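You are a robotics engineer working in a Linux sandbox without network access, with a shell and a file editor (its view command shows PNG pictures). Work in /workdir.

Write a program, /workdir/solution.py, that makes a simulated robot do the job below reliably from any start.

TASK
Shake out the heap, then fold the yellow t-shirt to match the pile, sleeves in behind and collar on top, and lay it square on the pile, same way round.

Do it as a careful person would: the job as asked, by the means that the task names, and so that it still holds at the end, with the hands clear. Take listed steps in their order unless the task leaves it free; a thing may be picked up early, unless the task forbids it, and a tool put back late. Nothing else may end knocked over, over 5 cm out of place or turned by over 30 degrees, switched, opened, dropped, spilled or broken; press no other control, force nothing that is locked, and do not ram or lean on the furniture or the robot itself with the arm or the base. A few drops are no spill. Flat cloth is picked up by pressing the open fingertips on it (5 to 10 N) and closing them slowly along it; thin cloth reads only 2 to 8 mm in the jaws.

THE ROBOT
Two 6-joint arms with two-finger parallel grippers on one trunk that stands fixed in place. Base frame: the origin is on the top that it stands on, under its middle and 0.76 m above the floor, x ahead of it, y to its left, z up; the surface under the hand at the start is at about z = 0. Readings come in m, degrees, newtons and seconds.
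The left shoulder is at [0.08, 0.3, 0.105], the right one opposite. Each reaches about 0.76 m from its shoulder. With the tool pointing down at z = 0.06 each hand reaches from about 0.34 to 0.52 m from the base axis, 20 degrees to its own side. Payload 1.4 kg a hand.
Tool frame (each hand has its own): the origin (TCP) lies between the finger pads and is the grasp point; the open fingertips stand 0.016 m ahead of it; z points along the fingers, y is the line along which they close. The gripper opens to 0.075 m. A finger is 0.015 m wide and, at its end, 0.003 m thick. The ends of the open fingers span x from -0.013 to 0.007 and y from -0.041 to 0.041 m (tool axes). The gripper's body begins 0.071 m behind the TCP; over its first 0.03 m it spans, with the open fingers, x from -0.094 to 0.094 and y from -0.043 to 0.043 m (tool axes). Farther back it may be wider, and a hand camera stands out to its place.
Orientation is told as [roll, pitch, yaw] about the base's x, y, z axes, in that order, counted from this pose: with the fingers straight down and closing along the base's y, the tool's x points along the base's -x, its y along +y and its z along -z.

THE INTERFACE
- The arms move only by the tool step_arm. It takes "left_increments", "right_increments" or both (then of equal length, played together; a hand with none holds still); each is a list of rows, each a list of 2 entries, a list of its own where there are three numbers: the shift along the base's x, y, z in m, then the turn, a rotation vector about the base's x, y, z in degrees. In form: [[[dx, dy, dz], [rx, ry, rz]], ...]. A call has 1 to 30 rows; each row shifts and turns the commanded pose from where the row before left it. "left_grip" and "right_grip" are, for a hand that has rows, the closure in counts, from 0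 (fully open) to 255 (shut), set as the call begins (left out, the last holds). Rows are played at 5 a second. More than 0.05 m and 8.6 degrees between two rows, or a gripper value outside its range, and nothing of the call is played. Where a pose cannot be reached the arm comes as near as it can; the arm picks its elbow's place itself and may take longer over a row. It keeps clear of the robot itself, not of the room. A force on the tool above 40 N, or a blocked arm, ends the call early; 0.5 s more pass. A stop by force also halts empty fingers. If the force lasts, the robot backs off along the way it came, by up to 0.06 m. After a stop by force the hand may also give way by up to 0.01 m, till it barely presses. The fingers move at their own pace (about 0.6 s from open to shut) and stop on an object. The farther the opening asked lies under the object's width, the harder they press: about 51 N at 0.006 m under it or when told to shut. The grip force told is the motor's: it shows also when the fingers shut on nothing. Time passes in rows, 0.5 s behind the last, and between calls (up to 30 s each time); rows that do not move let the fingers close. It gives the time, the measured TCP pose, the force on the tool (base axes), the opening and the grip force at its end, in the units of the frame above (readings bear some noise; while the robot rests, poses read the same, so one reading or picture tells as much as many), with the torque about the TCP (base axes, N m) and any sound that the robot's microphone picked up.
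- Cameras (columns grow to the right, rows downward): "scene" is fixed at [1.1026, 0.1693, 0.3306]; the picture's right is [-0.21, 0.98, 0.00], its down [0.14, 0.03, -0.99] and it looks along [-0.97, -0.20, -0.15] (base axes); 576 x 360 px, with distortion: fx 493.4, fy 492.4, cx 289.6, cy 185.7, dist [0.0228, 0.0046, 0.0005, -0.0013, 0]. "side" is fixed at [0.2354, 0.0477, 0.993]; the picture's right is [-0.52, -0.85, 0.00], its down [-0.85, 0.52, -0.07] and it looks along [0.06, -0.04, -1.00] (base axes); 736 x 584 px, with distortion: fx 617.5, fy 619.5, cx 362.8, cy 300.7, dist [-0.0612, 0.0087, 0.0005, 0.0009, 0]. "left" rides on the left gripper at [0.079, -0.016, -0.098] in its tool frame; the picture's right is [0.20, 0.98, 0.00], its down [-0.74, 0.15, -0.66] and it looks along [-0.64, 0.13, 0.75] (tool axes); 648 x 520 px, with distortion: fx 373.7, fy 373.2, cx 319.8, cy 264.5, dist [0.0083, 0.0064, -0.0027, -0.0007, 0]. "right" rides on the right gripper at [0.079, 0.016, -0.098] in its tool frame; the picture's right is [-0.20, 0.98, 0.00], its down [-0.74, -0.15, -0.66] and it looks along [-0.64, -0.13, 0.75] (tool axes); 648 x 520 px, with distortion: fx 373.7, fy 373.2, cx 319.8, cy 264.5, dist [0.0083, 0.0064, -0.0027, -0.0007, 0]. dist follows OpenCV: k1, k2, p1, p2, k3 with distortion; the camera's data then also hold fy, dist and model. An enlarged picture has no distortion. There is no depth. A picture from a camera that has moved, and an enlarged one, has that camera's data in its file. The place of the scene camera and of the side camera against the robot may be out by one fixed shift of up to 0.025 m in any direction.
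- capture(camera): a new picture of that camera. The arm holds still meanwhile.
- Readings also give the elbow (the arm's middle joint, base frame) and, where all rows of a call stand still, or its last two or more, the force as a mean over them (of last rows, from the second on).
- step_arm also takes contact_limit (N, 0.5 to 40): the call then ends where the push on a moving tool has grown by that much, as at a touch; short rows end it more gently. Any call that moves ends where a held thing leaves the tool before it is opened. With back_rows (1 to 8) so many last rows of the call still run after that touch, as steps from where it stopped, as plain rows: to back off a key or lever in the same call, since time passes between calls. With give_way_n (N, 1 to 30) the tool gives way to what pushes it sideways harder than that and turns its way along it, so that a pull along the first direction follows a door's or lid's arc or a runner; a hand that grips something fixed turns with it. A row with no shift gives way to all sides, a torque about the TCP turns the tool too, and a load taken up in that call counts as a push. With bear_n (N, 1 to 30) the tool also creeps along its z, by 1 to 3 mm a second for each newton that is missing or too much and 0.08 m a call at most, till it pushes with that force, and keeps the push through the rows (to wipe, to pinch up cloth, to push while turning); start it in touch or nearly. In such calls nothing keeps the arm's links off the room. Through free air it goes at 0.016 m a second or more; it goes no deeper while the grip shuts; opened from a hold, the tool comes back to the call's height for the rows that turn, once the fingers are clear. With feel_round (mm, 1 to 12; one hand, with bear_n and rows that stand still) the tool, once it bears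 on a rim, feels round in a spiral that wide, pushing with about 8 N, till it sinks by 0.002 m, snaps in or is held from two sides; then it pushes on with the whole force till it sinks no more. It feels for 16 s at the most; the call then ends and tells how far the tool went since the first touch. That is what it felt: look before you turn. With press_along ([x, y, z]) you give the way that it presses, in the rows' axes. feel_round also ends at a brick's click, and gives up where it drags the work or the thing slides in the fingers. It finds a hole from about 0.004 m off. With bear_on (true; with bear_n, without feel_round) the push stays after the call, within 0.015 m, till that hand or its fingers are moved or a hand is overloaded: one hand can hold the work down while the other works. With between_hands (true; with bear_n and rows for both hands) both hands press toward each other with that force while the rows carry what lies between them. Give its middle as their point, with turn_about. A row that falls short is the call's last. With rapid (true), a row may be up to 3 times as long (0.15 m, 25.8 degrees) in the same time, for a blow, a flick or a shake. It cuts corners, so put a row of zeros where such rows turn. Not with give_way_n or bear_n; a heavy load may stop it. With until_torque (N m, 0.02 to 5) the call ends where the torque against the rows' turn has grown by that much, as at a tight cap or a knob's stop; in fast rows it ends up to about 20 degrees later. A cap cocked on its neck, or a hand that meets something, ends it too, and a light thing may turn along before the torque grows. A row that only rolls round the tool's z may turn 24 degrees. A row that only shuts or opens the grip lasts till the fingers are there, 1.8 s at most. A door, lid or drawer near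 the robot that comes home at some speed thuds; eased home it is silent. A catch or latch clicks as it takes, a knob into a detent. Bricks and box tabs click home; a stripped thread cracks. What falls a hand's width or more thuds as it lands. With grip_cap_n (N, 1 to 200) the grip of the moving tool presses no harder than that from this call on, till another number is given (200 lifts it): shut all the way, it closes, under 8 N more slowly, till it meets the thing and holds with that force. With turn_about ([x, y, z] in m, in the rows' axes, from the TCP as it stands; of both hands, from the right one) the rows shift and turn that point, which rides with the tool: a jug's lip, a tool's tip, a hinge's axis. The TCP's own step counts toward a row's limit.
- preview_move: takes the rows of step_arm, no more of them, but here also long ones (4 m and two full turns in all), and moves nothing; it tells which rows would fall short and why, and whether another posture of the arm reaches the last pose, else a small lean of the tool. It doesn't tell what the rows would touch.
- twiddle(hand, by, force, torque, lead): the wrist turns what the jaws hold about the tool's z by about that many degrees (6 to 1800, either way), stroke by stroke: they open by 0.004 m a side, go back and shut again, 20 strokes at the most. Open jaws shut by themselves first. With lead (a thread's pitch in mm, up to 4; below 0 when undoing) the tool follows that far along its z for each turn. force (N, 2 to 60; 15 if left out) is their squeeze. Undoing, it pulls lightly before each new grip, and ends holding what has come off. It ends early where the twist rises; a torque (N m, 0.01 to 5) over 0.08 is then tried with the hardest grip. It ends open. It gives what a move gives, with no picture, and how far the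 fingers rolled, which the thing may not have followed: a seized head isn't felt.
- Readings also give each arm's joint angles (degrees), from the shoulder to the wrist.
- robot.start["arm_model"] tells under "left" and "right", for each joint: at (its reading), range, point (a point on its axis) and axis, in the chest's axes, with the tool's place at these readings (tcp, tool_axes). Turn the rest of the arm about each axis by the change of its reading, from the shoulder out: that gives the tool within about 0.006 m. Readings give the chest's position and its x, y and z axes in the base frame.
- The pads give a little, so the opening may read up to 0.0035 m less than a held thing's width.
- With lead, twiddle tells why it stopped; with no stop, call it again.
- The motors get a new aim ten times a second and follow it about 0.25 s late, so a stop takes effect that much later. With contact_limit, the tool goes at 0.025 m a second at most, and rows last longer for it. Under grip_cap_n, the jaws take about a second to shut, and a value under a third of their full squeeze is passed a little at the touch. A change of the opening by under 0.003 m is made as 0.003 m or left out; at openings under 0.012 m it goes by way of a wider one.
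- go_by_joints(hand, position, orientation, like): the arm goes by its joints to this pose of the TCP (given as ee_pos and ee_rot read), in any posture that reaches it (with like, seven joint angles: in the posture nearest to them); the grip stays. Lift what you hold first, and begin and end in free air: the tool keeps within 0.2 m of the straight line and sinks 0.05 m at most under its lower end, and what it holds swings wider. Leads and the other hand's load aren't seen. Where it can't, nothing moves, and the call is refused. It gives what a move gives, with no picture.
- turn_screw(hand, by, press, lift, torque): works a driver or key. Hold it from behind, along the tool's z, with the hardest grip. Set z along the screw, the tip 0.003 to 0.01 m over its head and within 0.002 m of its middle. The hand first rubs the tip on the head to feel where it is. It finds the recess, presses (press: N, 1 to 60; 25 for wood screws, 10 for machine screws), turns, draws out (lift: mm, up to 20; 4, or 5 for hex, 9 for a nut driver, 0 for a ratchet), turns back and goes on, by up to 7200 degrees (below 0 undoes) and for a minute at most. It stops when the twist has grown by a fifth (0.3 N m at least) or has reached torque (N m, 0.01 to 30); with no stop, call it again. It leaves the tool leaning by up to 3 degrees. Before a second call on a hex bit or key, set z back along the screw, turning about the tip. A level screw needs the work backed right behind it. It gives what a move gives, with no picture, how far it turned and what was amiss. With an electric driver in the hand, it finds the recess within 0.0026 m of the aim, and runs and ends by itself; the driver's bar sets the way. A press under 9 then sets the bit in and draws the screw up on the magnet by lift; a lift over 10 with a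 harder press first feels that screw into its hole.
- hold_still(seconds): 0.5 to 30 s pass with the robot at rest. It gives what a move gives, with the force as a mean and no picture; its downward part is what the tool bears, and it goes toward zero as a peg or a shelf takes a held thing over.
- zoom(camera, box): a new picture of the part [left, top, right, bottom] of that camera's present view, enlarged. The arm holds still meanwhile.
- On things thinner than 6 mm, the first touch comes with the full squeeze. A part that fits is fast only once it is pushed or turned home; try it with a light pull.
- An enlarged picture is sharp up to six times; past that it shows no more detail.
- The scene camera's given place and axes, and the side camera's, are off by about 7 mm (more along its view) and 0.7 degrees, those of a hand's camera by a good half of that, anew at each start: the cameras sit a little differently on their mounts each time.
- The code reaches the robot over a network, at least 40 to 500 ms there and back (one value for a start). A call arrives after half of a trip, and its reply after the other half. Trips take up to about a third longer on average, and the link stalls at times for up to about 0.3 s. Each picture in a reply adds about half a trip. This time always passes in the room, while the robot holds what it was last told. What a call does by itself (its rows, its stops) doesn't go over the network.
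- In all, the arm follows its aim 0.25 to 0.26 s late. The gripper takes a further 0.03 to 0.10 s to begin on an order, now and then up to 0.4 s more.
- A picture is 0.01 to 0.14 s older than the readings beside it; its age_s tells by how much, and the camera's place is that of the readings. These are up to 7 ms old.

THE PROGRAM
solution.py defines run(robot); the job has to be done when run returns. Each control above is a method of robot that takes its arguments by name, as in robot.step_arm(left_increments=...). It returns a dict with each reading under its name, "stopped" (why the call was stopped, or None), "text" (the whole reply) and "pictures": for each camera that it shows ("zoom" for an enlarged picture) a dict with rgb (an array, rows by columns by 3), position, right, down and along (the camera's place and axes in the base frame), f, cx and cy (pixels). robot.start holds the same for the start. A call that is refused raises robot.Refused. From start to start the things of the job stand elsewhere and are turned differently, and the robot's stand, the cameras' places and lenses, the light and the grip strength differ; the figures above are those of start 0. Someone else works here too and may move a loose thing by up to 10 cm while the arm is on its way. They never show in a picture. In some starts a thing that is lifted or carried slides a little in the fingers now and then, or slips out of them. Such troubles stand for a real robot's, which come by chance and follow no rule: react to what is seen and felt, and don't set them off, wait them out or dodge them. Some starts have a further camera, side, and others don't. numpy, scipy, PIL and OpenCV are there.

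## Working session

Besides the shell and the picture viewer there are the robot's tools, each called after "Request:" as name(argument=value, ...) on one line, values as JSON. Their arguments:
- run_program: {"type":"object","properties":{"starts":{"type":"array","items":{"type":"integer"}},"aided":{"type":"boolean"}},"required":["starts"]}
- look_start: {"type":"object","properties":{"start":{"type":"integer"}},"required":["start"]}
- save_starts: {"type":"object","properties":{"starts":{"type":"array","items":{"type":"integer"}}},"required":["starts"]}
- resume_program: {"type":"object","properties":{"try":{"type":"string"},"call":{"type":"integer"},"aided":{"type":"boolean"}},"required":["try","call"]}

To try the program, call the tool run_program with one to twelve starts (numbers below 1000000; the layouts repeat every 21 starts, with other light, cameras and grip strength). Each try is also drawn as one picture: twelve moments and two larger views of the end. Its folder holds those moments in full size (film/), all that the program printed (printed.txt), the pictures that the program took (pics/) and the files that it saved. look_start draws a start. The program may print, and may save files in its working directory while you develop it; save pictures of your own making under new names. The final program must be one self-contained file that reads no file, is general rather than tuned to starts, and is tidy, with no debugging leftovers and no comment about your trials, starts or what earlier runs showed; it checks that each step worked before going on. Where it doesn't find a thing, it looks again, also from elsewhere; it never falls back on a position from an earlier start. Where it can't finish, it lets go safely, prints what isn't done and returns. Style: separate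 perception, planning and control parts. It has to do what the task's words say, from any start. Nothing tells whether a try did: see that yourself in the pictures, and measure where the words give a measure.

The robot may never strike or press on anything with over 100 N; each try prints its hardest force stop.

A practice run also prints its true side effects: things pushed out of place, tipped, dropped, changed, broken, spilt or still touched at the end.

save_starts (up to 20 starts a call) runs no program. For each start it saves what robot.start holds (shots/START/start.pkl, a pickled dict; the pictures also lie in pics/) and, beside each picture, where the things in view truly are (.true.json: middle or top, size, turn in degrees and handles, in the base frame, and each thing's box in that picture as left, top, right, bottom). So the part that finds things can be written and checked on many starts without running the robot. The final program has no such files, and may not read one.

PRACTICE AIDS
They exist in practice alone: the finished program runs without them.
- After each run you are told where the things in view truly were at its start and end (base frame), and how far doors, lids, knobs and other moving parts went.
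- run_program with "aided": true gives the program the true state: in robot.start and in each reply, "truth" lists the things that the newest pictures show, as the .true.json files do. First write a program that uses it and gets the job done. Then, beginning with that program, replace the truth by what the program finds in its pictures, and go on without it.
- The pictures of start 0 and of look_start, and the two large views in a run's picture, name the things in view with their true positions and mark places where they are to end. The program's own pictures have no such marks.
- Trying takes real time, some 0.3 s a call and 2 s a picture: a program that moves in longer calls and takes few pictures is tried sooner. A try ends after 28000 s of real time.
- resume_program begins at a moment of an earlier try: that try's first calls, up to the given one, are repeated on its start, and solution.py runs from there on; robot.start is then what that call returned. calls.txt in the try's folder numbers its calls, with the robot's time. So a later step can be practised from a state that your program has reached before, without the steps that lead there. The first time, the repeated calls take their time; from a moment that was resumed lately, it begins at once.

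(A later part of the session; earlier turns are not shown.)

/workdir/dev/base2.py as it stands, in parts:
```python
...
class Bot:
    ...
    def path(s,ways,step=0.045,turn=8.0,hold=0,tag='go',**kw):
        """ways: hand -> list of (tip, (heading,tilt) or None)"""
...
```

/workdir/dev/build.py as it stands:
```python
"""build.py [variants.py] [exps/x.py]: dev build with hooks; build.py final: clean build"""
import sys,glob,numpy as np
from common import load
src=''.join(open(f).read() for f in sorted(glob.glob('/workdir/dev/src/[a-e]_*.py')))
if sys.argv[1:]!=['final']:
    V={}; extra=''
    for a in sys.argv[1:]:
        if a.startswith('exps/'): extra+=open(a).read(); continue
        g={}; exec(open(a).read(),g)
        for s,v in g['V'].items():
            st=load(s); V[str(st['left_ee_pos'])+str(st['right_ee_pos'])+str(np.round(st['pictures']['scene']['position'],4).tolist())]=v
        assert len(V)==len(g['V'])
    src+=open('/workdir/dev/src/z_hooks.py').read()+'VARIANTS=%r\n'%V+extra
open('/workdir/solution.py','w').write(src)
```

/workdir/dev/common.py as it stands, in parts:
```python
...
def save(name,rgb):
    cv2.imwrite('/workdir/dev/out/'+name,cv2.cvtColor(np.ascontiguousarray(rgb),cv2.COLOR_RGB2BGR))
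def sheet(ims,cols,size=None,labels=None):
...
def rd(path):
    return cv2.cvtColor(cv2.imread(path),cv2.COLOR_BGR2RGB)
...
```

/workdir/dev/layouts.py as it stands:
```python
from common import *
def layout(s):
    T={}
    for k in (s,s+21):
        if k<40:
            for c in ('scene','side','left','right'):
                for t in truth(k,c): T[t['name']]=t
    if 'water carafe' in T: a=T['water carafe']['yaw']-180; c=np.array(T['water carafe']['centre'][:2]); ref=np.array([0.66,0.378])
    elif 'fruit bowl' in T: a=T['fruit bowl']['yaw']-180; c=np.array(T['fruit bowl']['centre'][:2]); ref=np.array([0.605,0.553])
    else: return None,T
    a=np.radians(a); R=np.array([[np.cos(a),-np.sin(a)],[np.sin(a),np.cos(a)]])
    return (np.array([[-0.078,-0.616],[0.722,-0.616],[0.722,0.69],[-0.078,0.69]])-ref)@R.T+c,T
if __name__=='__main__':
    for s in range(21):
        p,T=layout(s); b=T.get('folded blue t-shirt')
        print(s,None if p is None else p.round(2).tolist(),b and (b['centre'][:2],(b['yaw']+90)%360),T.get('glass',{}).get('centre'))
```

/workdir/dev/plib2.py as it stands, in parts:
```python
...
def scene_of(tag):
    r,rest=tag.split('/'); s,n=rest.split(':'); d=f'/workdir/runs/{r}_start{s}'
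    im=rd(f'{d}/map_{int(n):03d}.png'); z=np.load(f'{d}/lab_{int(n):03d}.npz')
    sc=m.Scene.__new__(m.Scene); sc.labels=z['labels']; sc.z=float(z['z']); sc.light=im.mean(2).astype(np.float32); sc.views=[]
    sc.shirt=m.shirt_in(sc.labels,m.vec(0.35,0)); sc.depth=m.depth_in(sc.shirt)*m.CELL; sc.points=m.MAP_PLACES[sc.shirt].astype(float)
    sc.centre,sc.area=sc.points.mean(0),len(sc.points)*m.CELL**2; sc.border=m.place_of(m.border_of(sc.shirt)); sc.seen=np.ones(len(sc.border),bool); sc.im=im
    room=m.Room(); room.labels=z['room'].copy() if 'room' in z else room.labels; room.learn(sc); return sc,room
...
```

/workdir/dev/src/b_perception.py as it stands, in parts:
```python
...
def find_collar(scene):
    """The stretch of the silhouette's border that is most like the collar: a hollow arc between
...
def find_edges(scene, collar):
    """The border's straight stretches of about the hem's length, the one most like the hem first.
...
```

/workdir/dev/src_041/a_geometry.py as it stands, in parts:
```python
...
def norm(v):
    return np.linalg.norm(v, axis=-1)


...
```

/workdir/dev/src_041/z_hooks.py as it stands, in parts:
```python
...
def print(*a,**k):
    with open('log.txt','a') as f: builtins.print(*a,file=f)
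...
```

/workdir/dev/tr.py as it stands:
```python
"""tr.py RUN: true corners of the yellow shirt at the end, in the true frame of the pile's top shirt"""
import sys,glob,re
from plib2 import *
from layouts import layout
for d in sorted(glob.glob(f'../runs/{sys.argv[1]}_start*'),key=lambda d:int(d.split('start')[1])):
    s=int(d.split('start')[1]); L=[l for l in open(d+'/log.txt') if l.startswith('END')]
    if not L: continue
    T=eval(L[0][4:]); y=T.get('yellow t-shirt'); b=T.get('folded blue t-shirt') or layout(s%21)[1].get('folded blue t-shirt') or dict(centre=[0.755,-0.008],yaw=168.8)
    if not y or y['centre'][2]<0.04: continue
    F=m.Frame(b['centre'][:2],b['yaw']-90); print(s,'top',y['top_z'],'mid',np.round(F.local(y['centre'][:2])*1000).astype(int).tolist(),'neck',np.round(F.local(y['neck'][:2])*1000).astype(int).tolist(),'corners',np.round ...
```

View /workdir/dev/out/m.png

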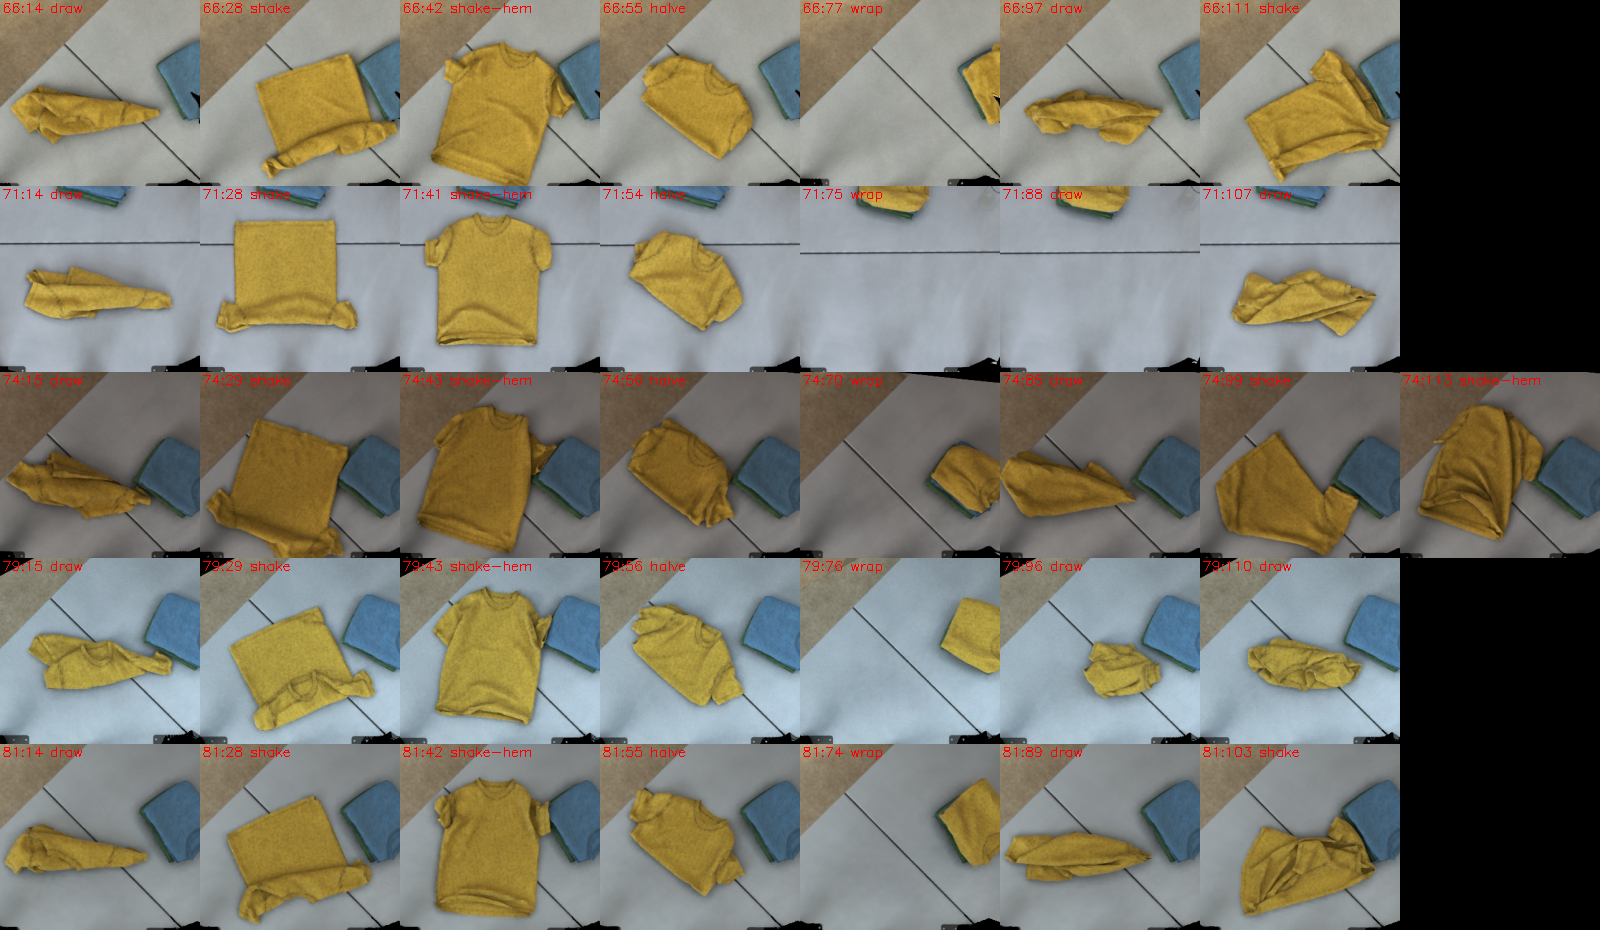

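```bash
cd /workdir/dev; python3 - <<'E'
from common import *
import glob
ims=[]
for s in (66,71,74,79,81):
    fs=sorted(glob.glob(f'../runs/043_start{s}/snap_*_end.png'))[:2]
    for f in fs:
        im=cv2.resize(rd(f),(320,320),interpolation=cv2.INTER_AREA).astype(np.float32); im=np.clip(im*225/np.percentile(im,99),0,255).astype(np.uint8).copy(); cv2.putText(im,str(s),(2,14),0,0.5,(255,0,0),1); ims.append(im)
save('m.png',sheet(ims[0::2]+ims[1::2],5))
E
for s in 66 71 74 79 81; do grep -E "find_package|find_overhangs|find_halved|INSPECT" ../runs/043_start$s/log.txt | head -6 | cut -c1-260; grep -E "^\[[0-9]+\] shake" ../runs/043_start$s/log.txt | sed -n 2p | grep -o " g0[.0-9]*" | tr '\n' ' '; echo; done
```

```text
    find_halved [([0.435,-0.118],141.6),0.2298,[0.16,0.164],0.0014,0.0792,0.0476]
    find_overhangs [[-12,-10,-8,-4,-4,-4,-4,-4,-6,-8,-10,-12,99,99,99,99],[99,99,99,99,-6,-4,0,-2,-4,99,99,99,99,99,99,99],[99,-6,-4,-8,99,-22,-16,99,99,99,99,99],[-8,-4,0,4,2,4,4,2,-4,99,14,10],12]
    find_overhangs [[-8,-4,0,2,2,2,2,0,0,-2,-2,-4,-6,-4,-6,-6],[99,99,99,99,99,99,-6,-6,-6,99,99,99,99,99,99,99],[-6,-4,-6,99,99,99,99,99,99,99,99,99],[-10,-4,4,0,-2,0,0,-8,99,99,99,99],8]
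    INSPECT ['right', 'right'] 0.9712
    find_package [([0.315,-0.431],32.0),0.2191,0.181,0.0102,0.005,0.0,0.008,0.0883]
    find_overhangs [[99,-2,0,2,2,2,2,0,0,-2,-2,-4,-6,-4,-6,-6],[0,0,-2,-2,-2,-2,0,0,0,-4,-4,-4,-4,-2,-2,-4],[-6,-2,-6,99,99,99,-12,99,99,-16,-20,-18],[99,99,99,99,99,99,99,99,99,99,99,99],4]
 g0.0035  g0.0025 
    find_halved [([0.47,-0.08],141.6),0.2283,[0.142,0.162],0.0028,0.0701,0.0704]
    find_overhangs [[99,99,99,99,99,99,99,99,99,99,99,10,10,12,12,0],[99,99,99,99,99,99,99,99,99,99,99,99,99,99,99,99],[-10,-8,-8,-6,-4,-4,-4,99,99,99,99,99],[8,6,6,4,4,99,99,99,99,99,99,99],-24]
    find_overhangs [[99,99,99,99,99,99,99,99,99,99,99,10,10,12,99,-8],[99,99,99,99,99,99,99,99,-10,-6,-8,99,99,99,99,99],[-12,-6,-4,-4,-4,-2,-2,0,-2,99,99,99],[-6,-4,99,99,99,99,99,99,99,99,99,99],0]
    INSPECT ['right', 'right'] 0.9038
    find_package [([0.702,-0.13],80.2),0.2368,0.2271,0.0044,0.0136,0.0,0.012,0.086]
    find_overhangs [[99,99,99,99,99,99,99,99,99,99,99,10,10,12,99,-4],[12,14,18,18,20,22,22,20,22,24,24,26,24,20,16,12],[-10,-4,-2,0,0,0,0,0,-4,-2,-4,-4],[-6,-4,2,8,10,6,6,6,6,8,12,4],10]
 g0.0034 
    find_halved [([0.442,-0.067],142.4),0.2207,[0.166,0.162],0.0015,0.0862,0.0876]
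    find_overhangs [[-12,-12,-12,-12,-12,-12,99,99,99,99,99,99,99,99,99,-26],[99,99,99,99,99,99,99,99,-20,99,99,99,99,99,99,99],[99,-16,-4,6,10,10,12,10,10,10,99,99],[-10,-12,-12,-10,-8,-4,99,99,99,99,99,99],10]
    INSPECT ['side'] 1.0
    find_package [([0.274,-0.363],51.2),0.2202,0.1764,0.0026,0.0061,0.014,0.0,0.1298]
    find_overhangs [[-10,-10,-10,-10,-10,-10,-10,-12,-12,-12,99,99,99,99,99,99],[-10,-6,-4,2,2,2,2,2,0,0,0,0,0,2,2,-2],[99,-12,-2,8,10,10,10,10,10,10,8,10],[99,99,-12,-10,-8,-6,-6,-6,99,99,99,99],8]
 g0.0025  g0.0029 
    find_halved [([0.45,-0.089],138.6),0.2269,[0.139,0.163],0.0019,0.0897,0.0635]
    find_overhangs [[-8,-6,-6,-4,-2,-2,-2,-4,-4,-6,-10,-12,99,99,-22,-26],[99,99,99,99,99,99,-12,-12,-12,-14,99,99,99,99,99,99],[99,99,-6,-2,-6,-8,-8,-10,-10,-12,-10,99],[16,14,12,10,10,10,14,14,12,4,-2,99],-16]
    find_overhangs [[0,2,6,6,6,6,10,8,10,10,8,8,8,6,4,0],[99,99,99,99,4,99,99,4,2,2,2,99,99,99,99,99],[-4,-4,-2,-4,-6,-4,-6,-4,-6,-6,-6,-6],[-6,0,10,6,4,2,2,4,4,2,-4,-10],8]
    INSPECT ['right', 'right'] 0.9417
    find_package [([0.368,-0.386],64.0),0.2238,0.2035,0.0087,0.0067,0.0,0.006,0.056]
    find_overhangs [[0,2,6,6,6,6,10,10,10,10,10,8,8,6,4,2],[6,14,16,14,16,14,14,14,14,14,12,12,12,10,10,8],[-2,-2,-2,-2,-2,-2,-2,-2,-4,-6,-4,-6],[-4,2,10,6,6,99,99,99,99,99,99,-8],8]
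 g0.0026  g0.0022 
    find_halved [([0.458,-0.081],141.5),0.2344,[0.149,0.161],0.0037,0.0844,0.0444]
    find_overhangs [[-12,-10,-6,-4,-2,-2,4,4,8,10,10,12,10,10,6,-2],[99,99,99,99,99,99,99,-8,99,99,99,99,99,99,99,99],[99,-8,-10,-16,-22,99,99,99,99,99,99,99],[2,6,12,10,8,6,6,99,10,10,99,99],4]
    find_overhangs [[-10,-8,-4,-2,-2,0,2,4,6,8,8,10,10,10,8,8],[99,99,99,99,99,99,99,-8,-10,99,99,99,99,99,99,99],[6,6,4,4,2,2,99,99,99,99,99,99],[-8,-4,2,-2,-2,-2,-2,99,99,99,99,99],0]
    INSPECT ['side'] 1.0
    find_package [([0.331,-0.366],37.5),0.2263,0.2031,0.0077,0.0055,0.0,-0.002,0.0703]
    find_overhangs [[-8,-6,-4,-2,0,0,2,4,6,8,8,10,10,10,10,10],[10,10,12,14,14,14,12,12,6,4,6,6,6,4,6,8],[6,6,4,4,2,2,0,-4,-6,-8,-10,-12],[-6,0,2,-2,0,-2,0,0,4,6,14,6],-2]
 g0.0026  g0.0026 
```

View /workdir/dev/out/m.png

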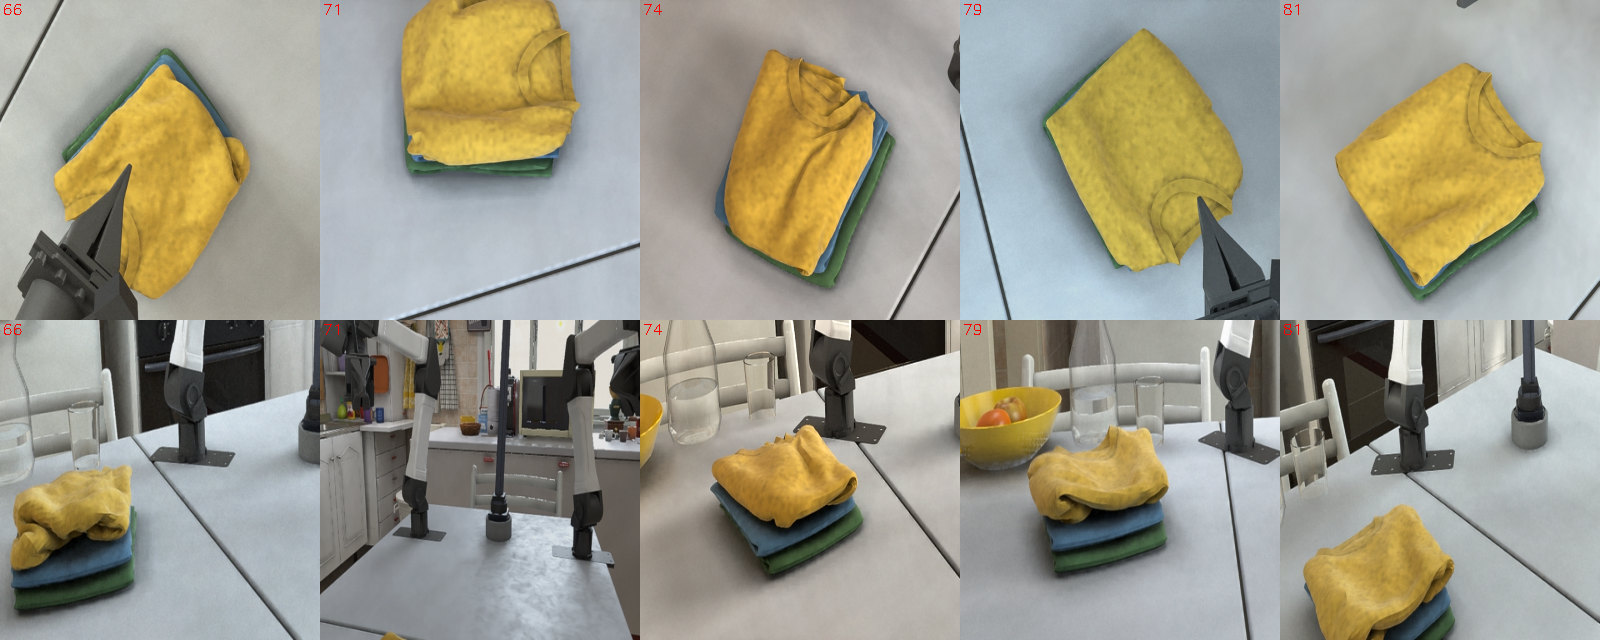

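```bash
cd /workdir/dev; python3 grips.py 320 043/64:29,64:43,64:57,76:29,76:43,76:71,76:85,76:98,70:83,70:97,75:71,75:85,66:28,66:42,81:28 "(0.06,0.62,-0.32,0.26)"
```

```text
(no output)
```

View /workdir/dev/out/m.png

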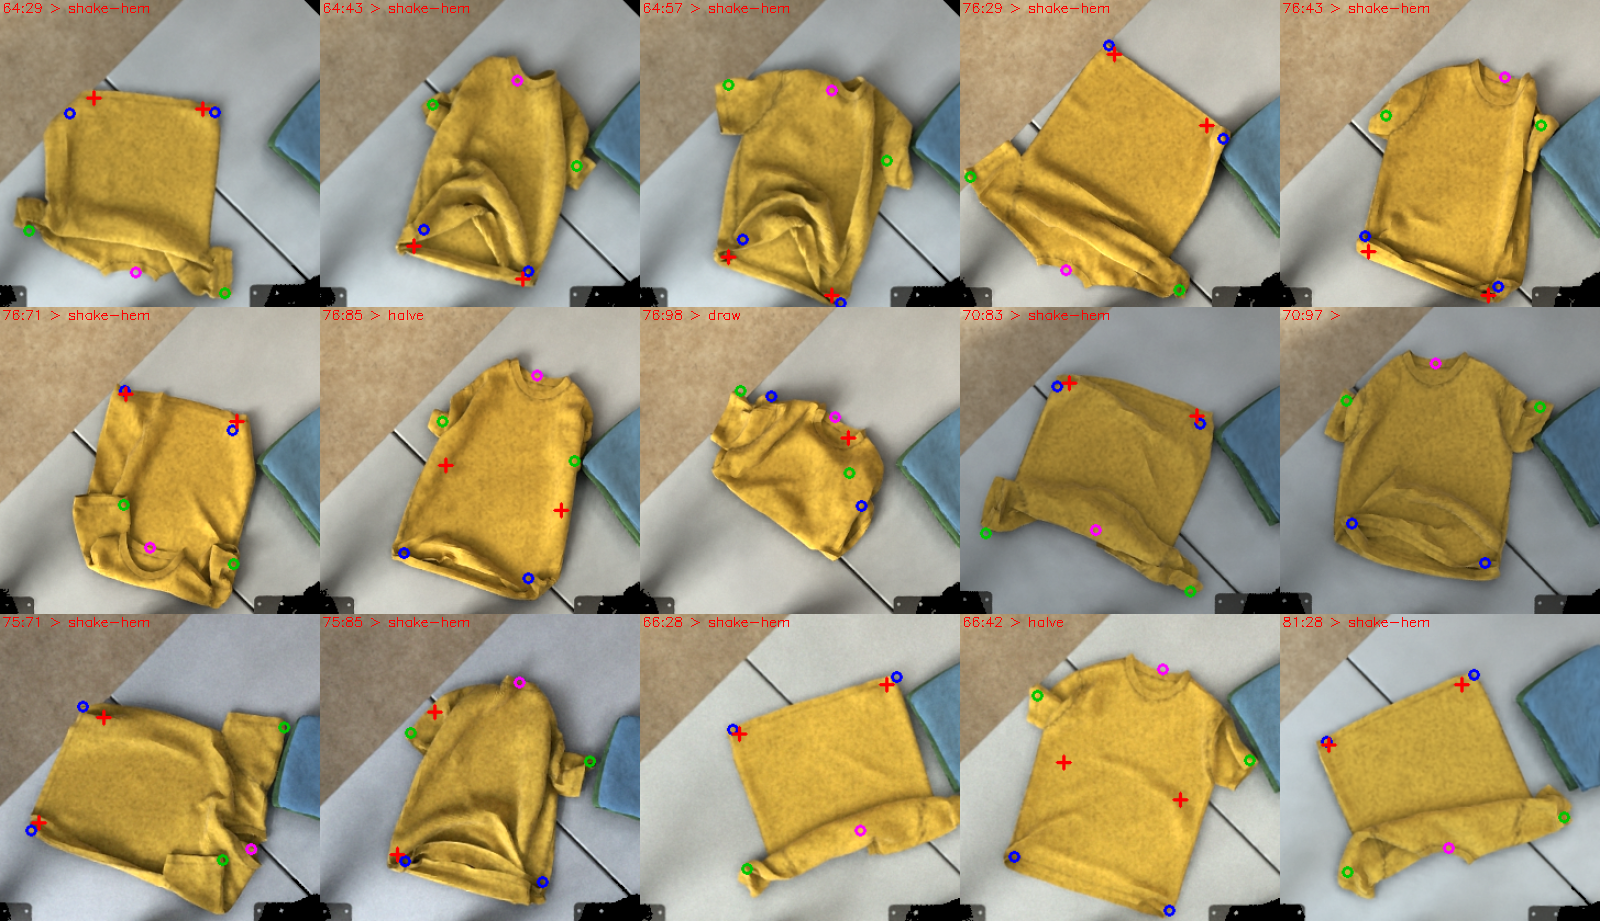

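```bash
cd /workdir/dev; python3 build.py final; grep -h "STOPPED" ../runs/043_start*/log.txt | cut -c1-520; grep -B3 -A3 STOPPED ../runs/043_start64/log.txt | cut -c1-200 | head -8; sed -n '/LOOK 14 /,/PERFORM/p' ../runs/043_start63/log.txt | cut -c1-220; python3 tr.py 043 2>&1 | cut -c1-250 | head -12
cat > t48.py <<'E'
from plib2 import *
import os
for d in sorted(glob.glob('/workdir/runs/043_start*')):
    last=''
    for l in open(d+'/log.txt'):
        if 'PERFORM' in l: last=l.split()[1]
        if 'LOOK' in l and 'TRUTH' in l and last not in('','wrap','halve','draw'):
            n=int(l.split()[1]); tag=os.path.basename(d).replace('_start','/')+':%d'%n
            own=np.array(eval(l.split(' own ')[1])); neck=np.array(eval(l.split(' neck ')[1].split(' own')[0]))
            sc,room=scene_of(tag); col=m.find_collar(sc); p=own[:,:2]; area=0.5*np.sum(p[:,0]*np.roll(p[:,1],-1)-p[:,1]*np.roll(p[:,0],-1))
            es=m.find_edges(sc,col if col.merit>2.65 else None); e=es[0] if es else None
            err=e and min(m.norm(e.ends-p[:2]).max(),m.norm(e.ends[::-1]-p[:2]).max())
            print(tag[4:],last,'A%.3f'%sc.area,'FB'[int(area<0)],'col %.2f f%.3f a%d %s'%(col.merit,col.front,col.frame.angle,'ok' if m.norm(col.frame.origin-neck[:2])<0.05 else 'NO'), e and 'hem %.2f L%.2f e%.2f'%(e.merit,m.norm(e.ends[0]-e.ends[1]),err))
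E
python3 t48.py
```

```text
[79] carry   t=163.5 w=2017 |l30 [0.536,0.041,0.344] [64,-11,-111] F[0,0,1] g0.0031 |r30 [0.403,-0.258,0.339] [-53,-11,66] F[0,0,-2] g0.004 ## ['stopped in row 29 (right hand): the force on the tool passed its limit at 40 N (the readings are from after the stop); the commanded pose is now the measured one'] STOPPED stopped in row 29 (right hand): the force on the tool passed its limit at 40 N (the readings are from after the stop); the commanded pose is now the measured one
[76] pinch   t=154.1 w=1872 |l4 [0.171,0.112,0.005] [0,-14,-1] F[1,0,4] g0.0437 |r4 [0.468,0.046,0.003] [0,11,159] F[-2,-3,0] g0.0437  
[77] pinch   t=155.5 w=1892 |l4 [0.171,0.111,0.004] [0,-14,-1] F[-2,1,7] g0.0437 |r4 [0.469,0.046,0.002] [0,12,159] F[6,7,5] g0.0437  
[78] pinch   t=157.2 w=1921 |l4 [0.175,0.097,0.004] [-4,-15,-1] F[0,0,11] g0.0032 |r4 [0.48,0.056,0.003] [-4,14,158] F[7,9,5] g0.0043  
[79] carry   t=163.5 w=2017 |l30 [0.536,0.041,0.344] [64,-11,-111] F[0,0,1] g0.0031 |r30 [0.403,-0.258,0.339] [-53,-11,66] F[0,0,-2] g0.004 ## ['stopped in row 29 (right hand): the force on the tool p
[80] carry   t=165.2 w=2047 |l5 [0.561,0.029,0.496] [88,-10,-113] F[-7,6,-10] g0.0029 |r5 [0.431,-0.261,0.5] [-84,-10,66] F[-3,-2,-7] g0.004  
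[81] shake   t=167.4 w=2094 |l8 [0.559,0.032,0.508] [90,-11,-114] F[-2,1,0] g0.0031 |r8 [0.426,-0.265,0.51] [-84,-10,66] F[0,-2,0] g0.0038  
[82] carry   t=171.7 w=2214 |l18 [0.221,0.175,0.01] [15,-4,-104] F[3,-1,2] g0.0029 |r18 [0.095,-0.109,0.01] [-10,-3,57] F[1,-2,3] g0.0038  
    LOOK 14 views 1 area 0.0521 centre [0.302, 0.083] shift [0.001, 0.002] TRUTH c [0.307, 0.063, 0.014] top 0.053 open 0.38 neck [0.324, 0.054, 0.034] own [[0.32, 0.171, 0.002], [0.337, 0.099, 0.001], [0.365, -0.168, 0.
    find_collar [([0.378,-0.104],-172.7),2.719,0.0093]
    roomiest ([0.11,0.09],-27.0)
    suited (['left','right'],9.5007)
    none shake   cpu 1.9 None
    none shake   cpu 0.0 None
    roomiest ([0.27,-0.175],87.0)
    suited (['right'],1.6956)
    MOVE draw   cpu 0.5 {'r': [[0.19,0.22,0.0,-41.69,-14.95,-0.01],[0.27,-0.17,0.02,87.0,0.0,-0.0]]}
    PERFORM draw back_up True t 31
63:40 ends A0.095 B col 3.32 f0.010 a110 ok hem 0.59 L0.24 e0.08
63:55 shoulders A0.092 F col 1.82 f0.015 a164 NO hem 2.10 L0.26 e0.01
63:69 flank A0.110 F col 1.89 f0.022 a73 NO hem 2.37 L0.28 e0.01
63:83 hem A0.129 F col 3.23 f0.076 a167 ok hem 2.88 L0.28 e0.01
64:29 ends A0.101 B col 3.28 f0.080 a-5 ok hem 2.02 L0.25 e0.04
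64:43 hem A0.098 F col 1.94 f0.129 a99 NO hem 2.10 L0.25 e0.06
64:57 hem A0.113 F col 1.99 f0.049 a-21 NO hem 1.94 L0.24 e0.06
64:71 edge A0.113 F col 2.98 f0.001 a149 NO hem 2.09 L0.24 e0.06
64:85 flank A0.118 B col 2.85 f0.016 a67 ok hem 2.06 L0.26 e0.06
64:99 hem A0.094 B col 2.82 f0.046 a123 ok hem 1.79 L0.23 e0.04
66:28 ends A0.101 B col 2.20 f0.000 a28 NO hem 2.10 L0.31 e0.01
66:42 hem A0.139 F col 3.30 f0.073 a162 ok hem 2.13 L0.30 e0.02
66:111 ends A0.100 F col 2.59 f0.047 a116 ok hem 1.61 L0.23 e0.06
70:29 ends A0.049 B col 3.16 f0.008 a155 ok hem -0.65 L0.28 e0.19
70:43 tip A0.056 B col 2.17 f0.012 a156 NO hem 0.85 L0.30 e0.25
70:57 tip A0.040 B col 1.60 f0.034 a104 NO hem 0.72 L0.23 e0.22
70:83 ends A0.099 B col 1.73 f0.022 a-32 NO hem 1.86 L0.28 e0.03
70:97 hem A0.120 F col 3.27 f0.082 a177 ok hem 2.26 L0.30 e0.04
71:28 ends A0.116 B col 1.89 f0.013 a-178 NO hem 2.33 L0.31 e0.01
71:41 hem A0.135 F col 3.31 f0.079 a176 ok hem 2.76 L0.31 e0.02
74:29 ends A0.130 B col 2.62 f0.049 a8 NO hem 2.23 L0.30 e0.01
74:43 hem A0.134 F col 3.26 f0.076 a161 ok hem 2.49 L0.31 e0.01
74:99 ends A0.102 F col 2.40 f0.004 a-20 NO hem 1.43 L0.25 e0.07
74:113 hem A0.111 B col 1.88 f0.060 a-104 NO hem 1.87 L0.28 e0.06
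75:29 ends A0.120 B col 3.34 f0.051 a-29 ok hem 2.54 L0.28 e0.01
75:43 flank A0.130 B col 2.17 f0.017 a7 NO hem 2.18 L0.31 e0.01
75:57 hem A0.122 B col 2.63 f0.012 a140 ok hem 1.63 L0.33 e0.33
75:71 flank A0.121 F col 2.18 f0.004 a173 NO hem 1.75 L0.24 e0.00
75:85 edge A0.102 B col 2.23 f0.056 a144 NO hem 2.22 L0.28 e0.04
75:100 flank A0.123 F col 2.76 f0.023 a-6 NO hem 0.24 L0.31 e0.40
76:29 ends A0.126 B col 3.25 f0.048 a-26 ok hem 2.78 L0.28 e0.01
76:43 hem A0.110 F col 2.88 f0.086 a164 ok hem 2.19 L0.27 e0.03
76:57 hem A0.126 F col 3.15 f0.096 a167 ok hem 2.08 L0.27 e0.03
76:71 shoulders A0.098 B col 2.26 f0.005 a169 NO hem 1.95 L0.24 e0.04
76:85 hem A0.107 F col 2.64 f0.086 a167 ok hem 1.79 L0.26 e0.04
77:30 ends A0.091 F col 3.28 f0.070 a119 ok hem 0.98 L0.32 e0.19
77:46 shoulders A0.103 B col 1.83 f0.014 a153 NO hem 1.51 L0.23 e0.06
77:59 flank A0.089 B col 1.76 f0.244 a4 NO hem 2.05 L0.24 e0.04
77:73 edge A0.130 B col 3.30 f0.006 a178 ok hem 2.27 L0.26 e0.04
77:89 flank A0.115 B col 3.32 f0.011 a-110 ok hem 2.04 L0.24 e0.03
77:102 tip A0.083 F col 3.05 f0.055 a-135 ok hem -0.94 L0.23 e0.24
79:29 ends A0.101 B col 1.75 f0.012 a-159 NO hem 2.16 L0.31 e0.01
79:43 hem A0.122 F col 3.33 f0.068 a172 ok hem 2.64 L0.30 e0.01
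81:28 ends A0.104 B col 2.56 f0.022 a-1 ok hem 2.09 L0.30 e0.01
81:42 hem A0.133 F col 3.28 f0.071 a177 ok hem 2.36 L0.30 e0.02
81:103 ends A0.085 B col 1.76 f0.032 a-120 NO hem 1.36 L0.29 e0.28
83:28 ends A0.081 B col 1.79 f0.014 a171 NO hem 1.85 L0.23 e0.06
83:41 flank A0.115 F col 2.17 f0.052 a88 ok hem 0.99 L0.25 e0.04
83:56 edge A0.093 B col 1.82 f0.032 a52 NO hem 1.17 L0.26 e0.10
83:70 tip A0.098 F col 2.47 f0.064 a88 ok hem 1.81 L0.25 e0.08
83:84 flank A0.100 B col 1.82 f0.007 a-147 NO hem 1.72 L0.28 e0.08
```

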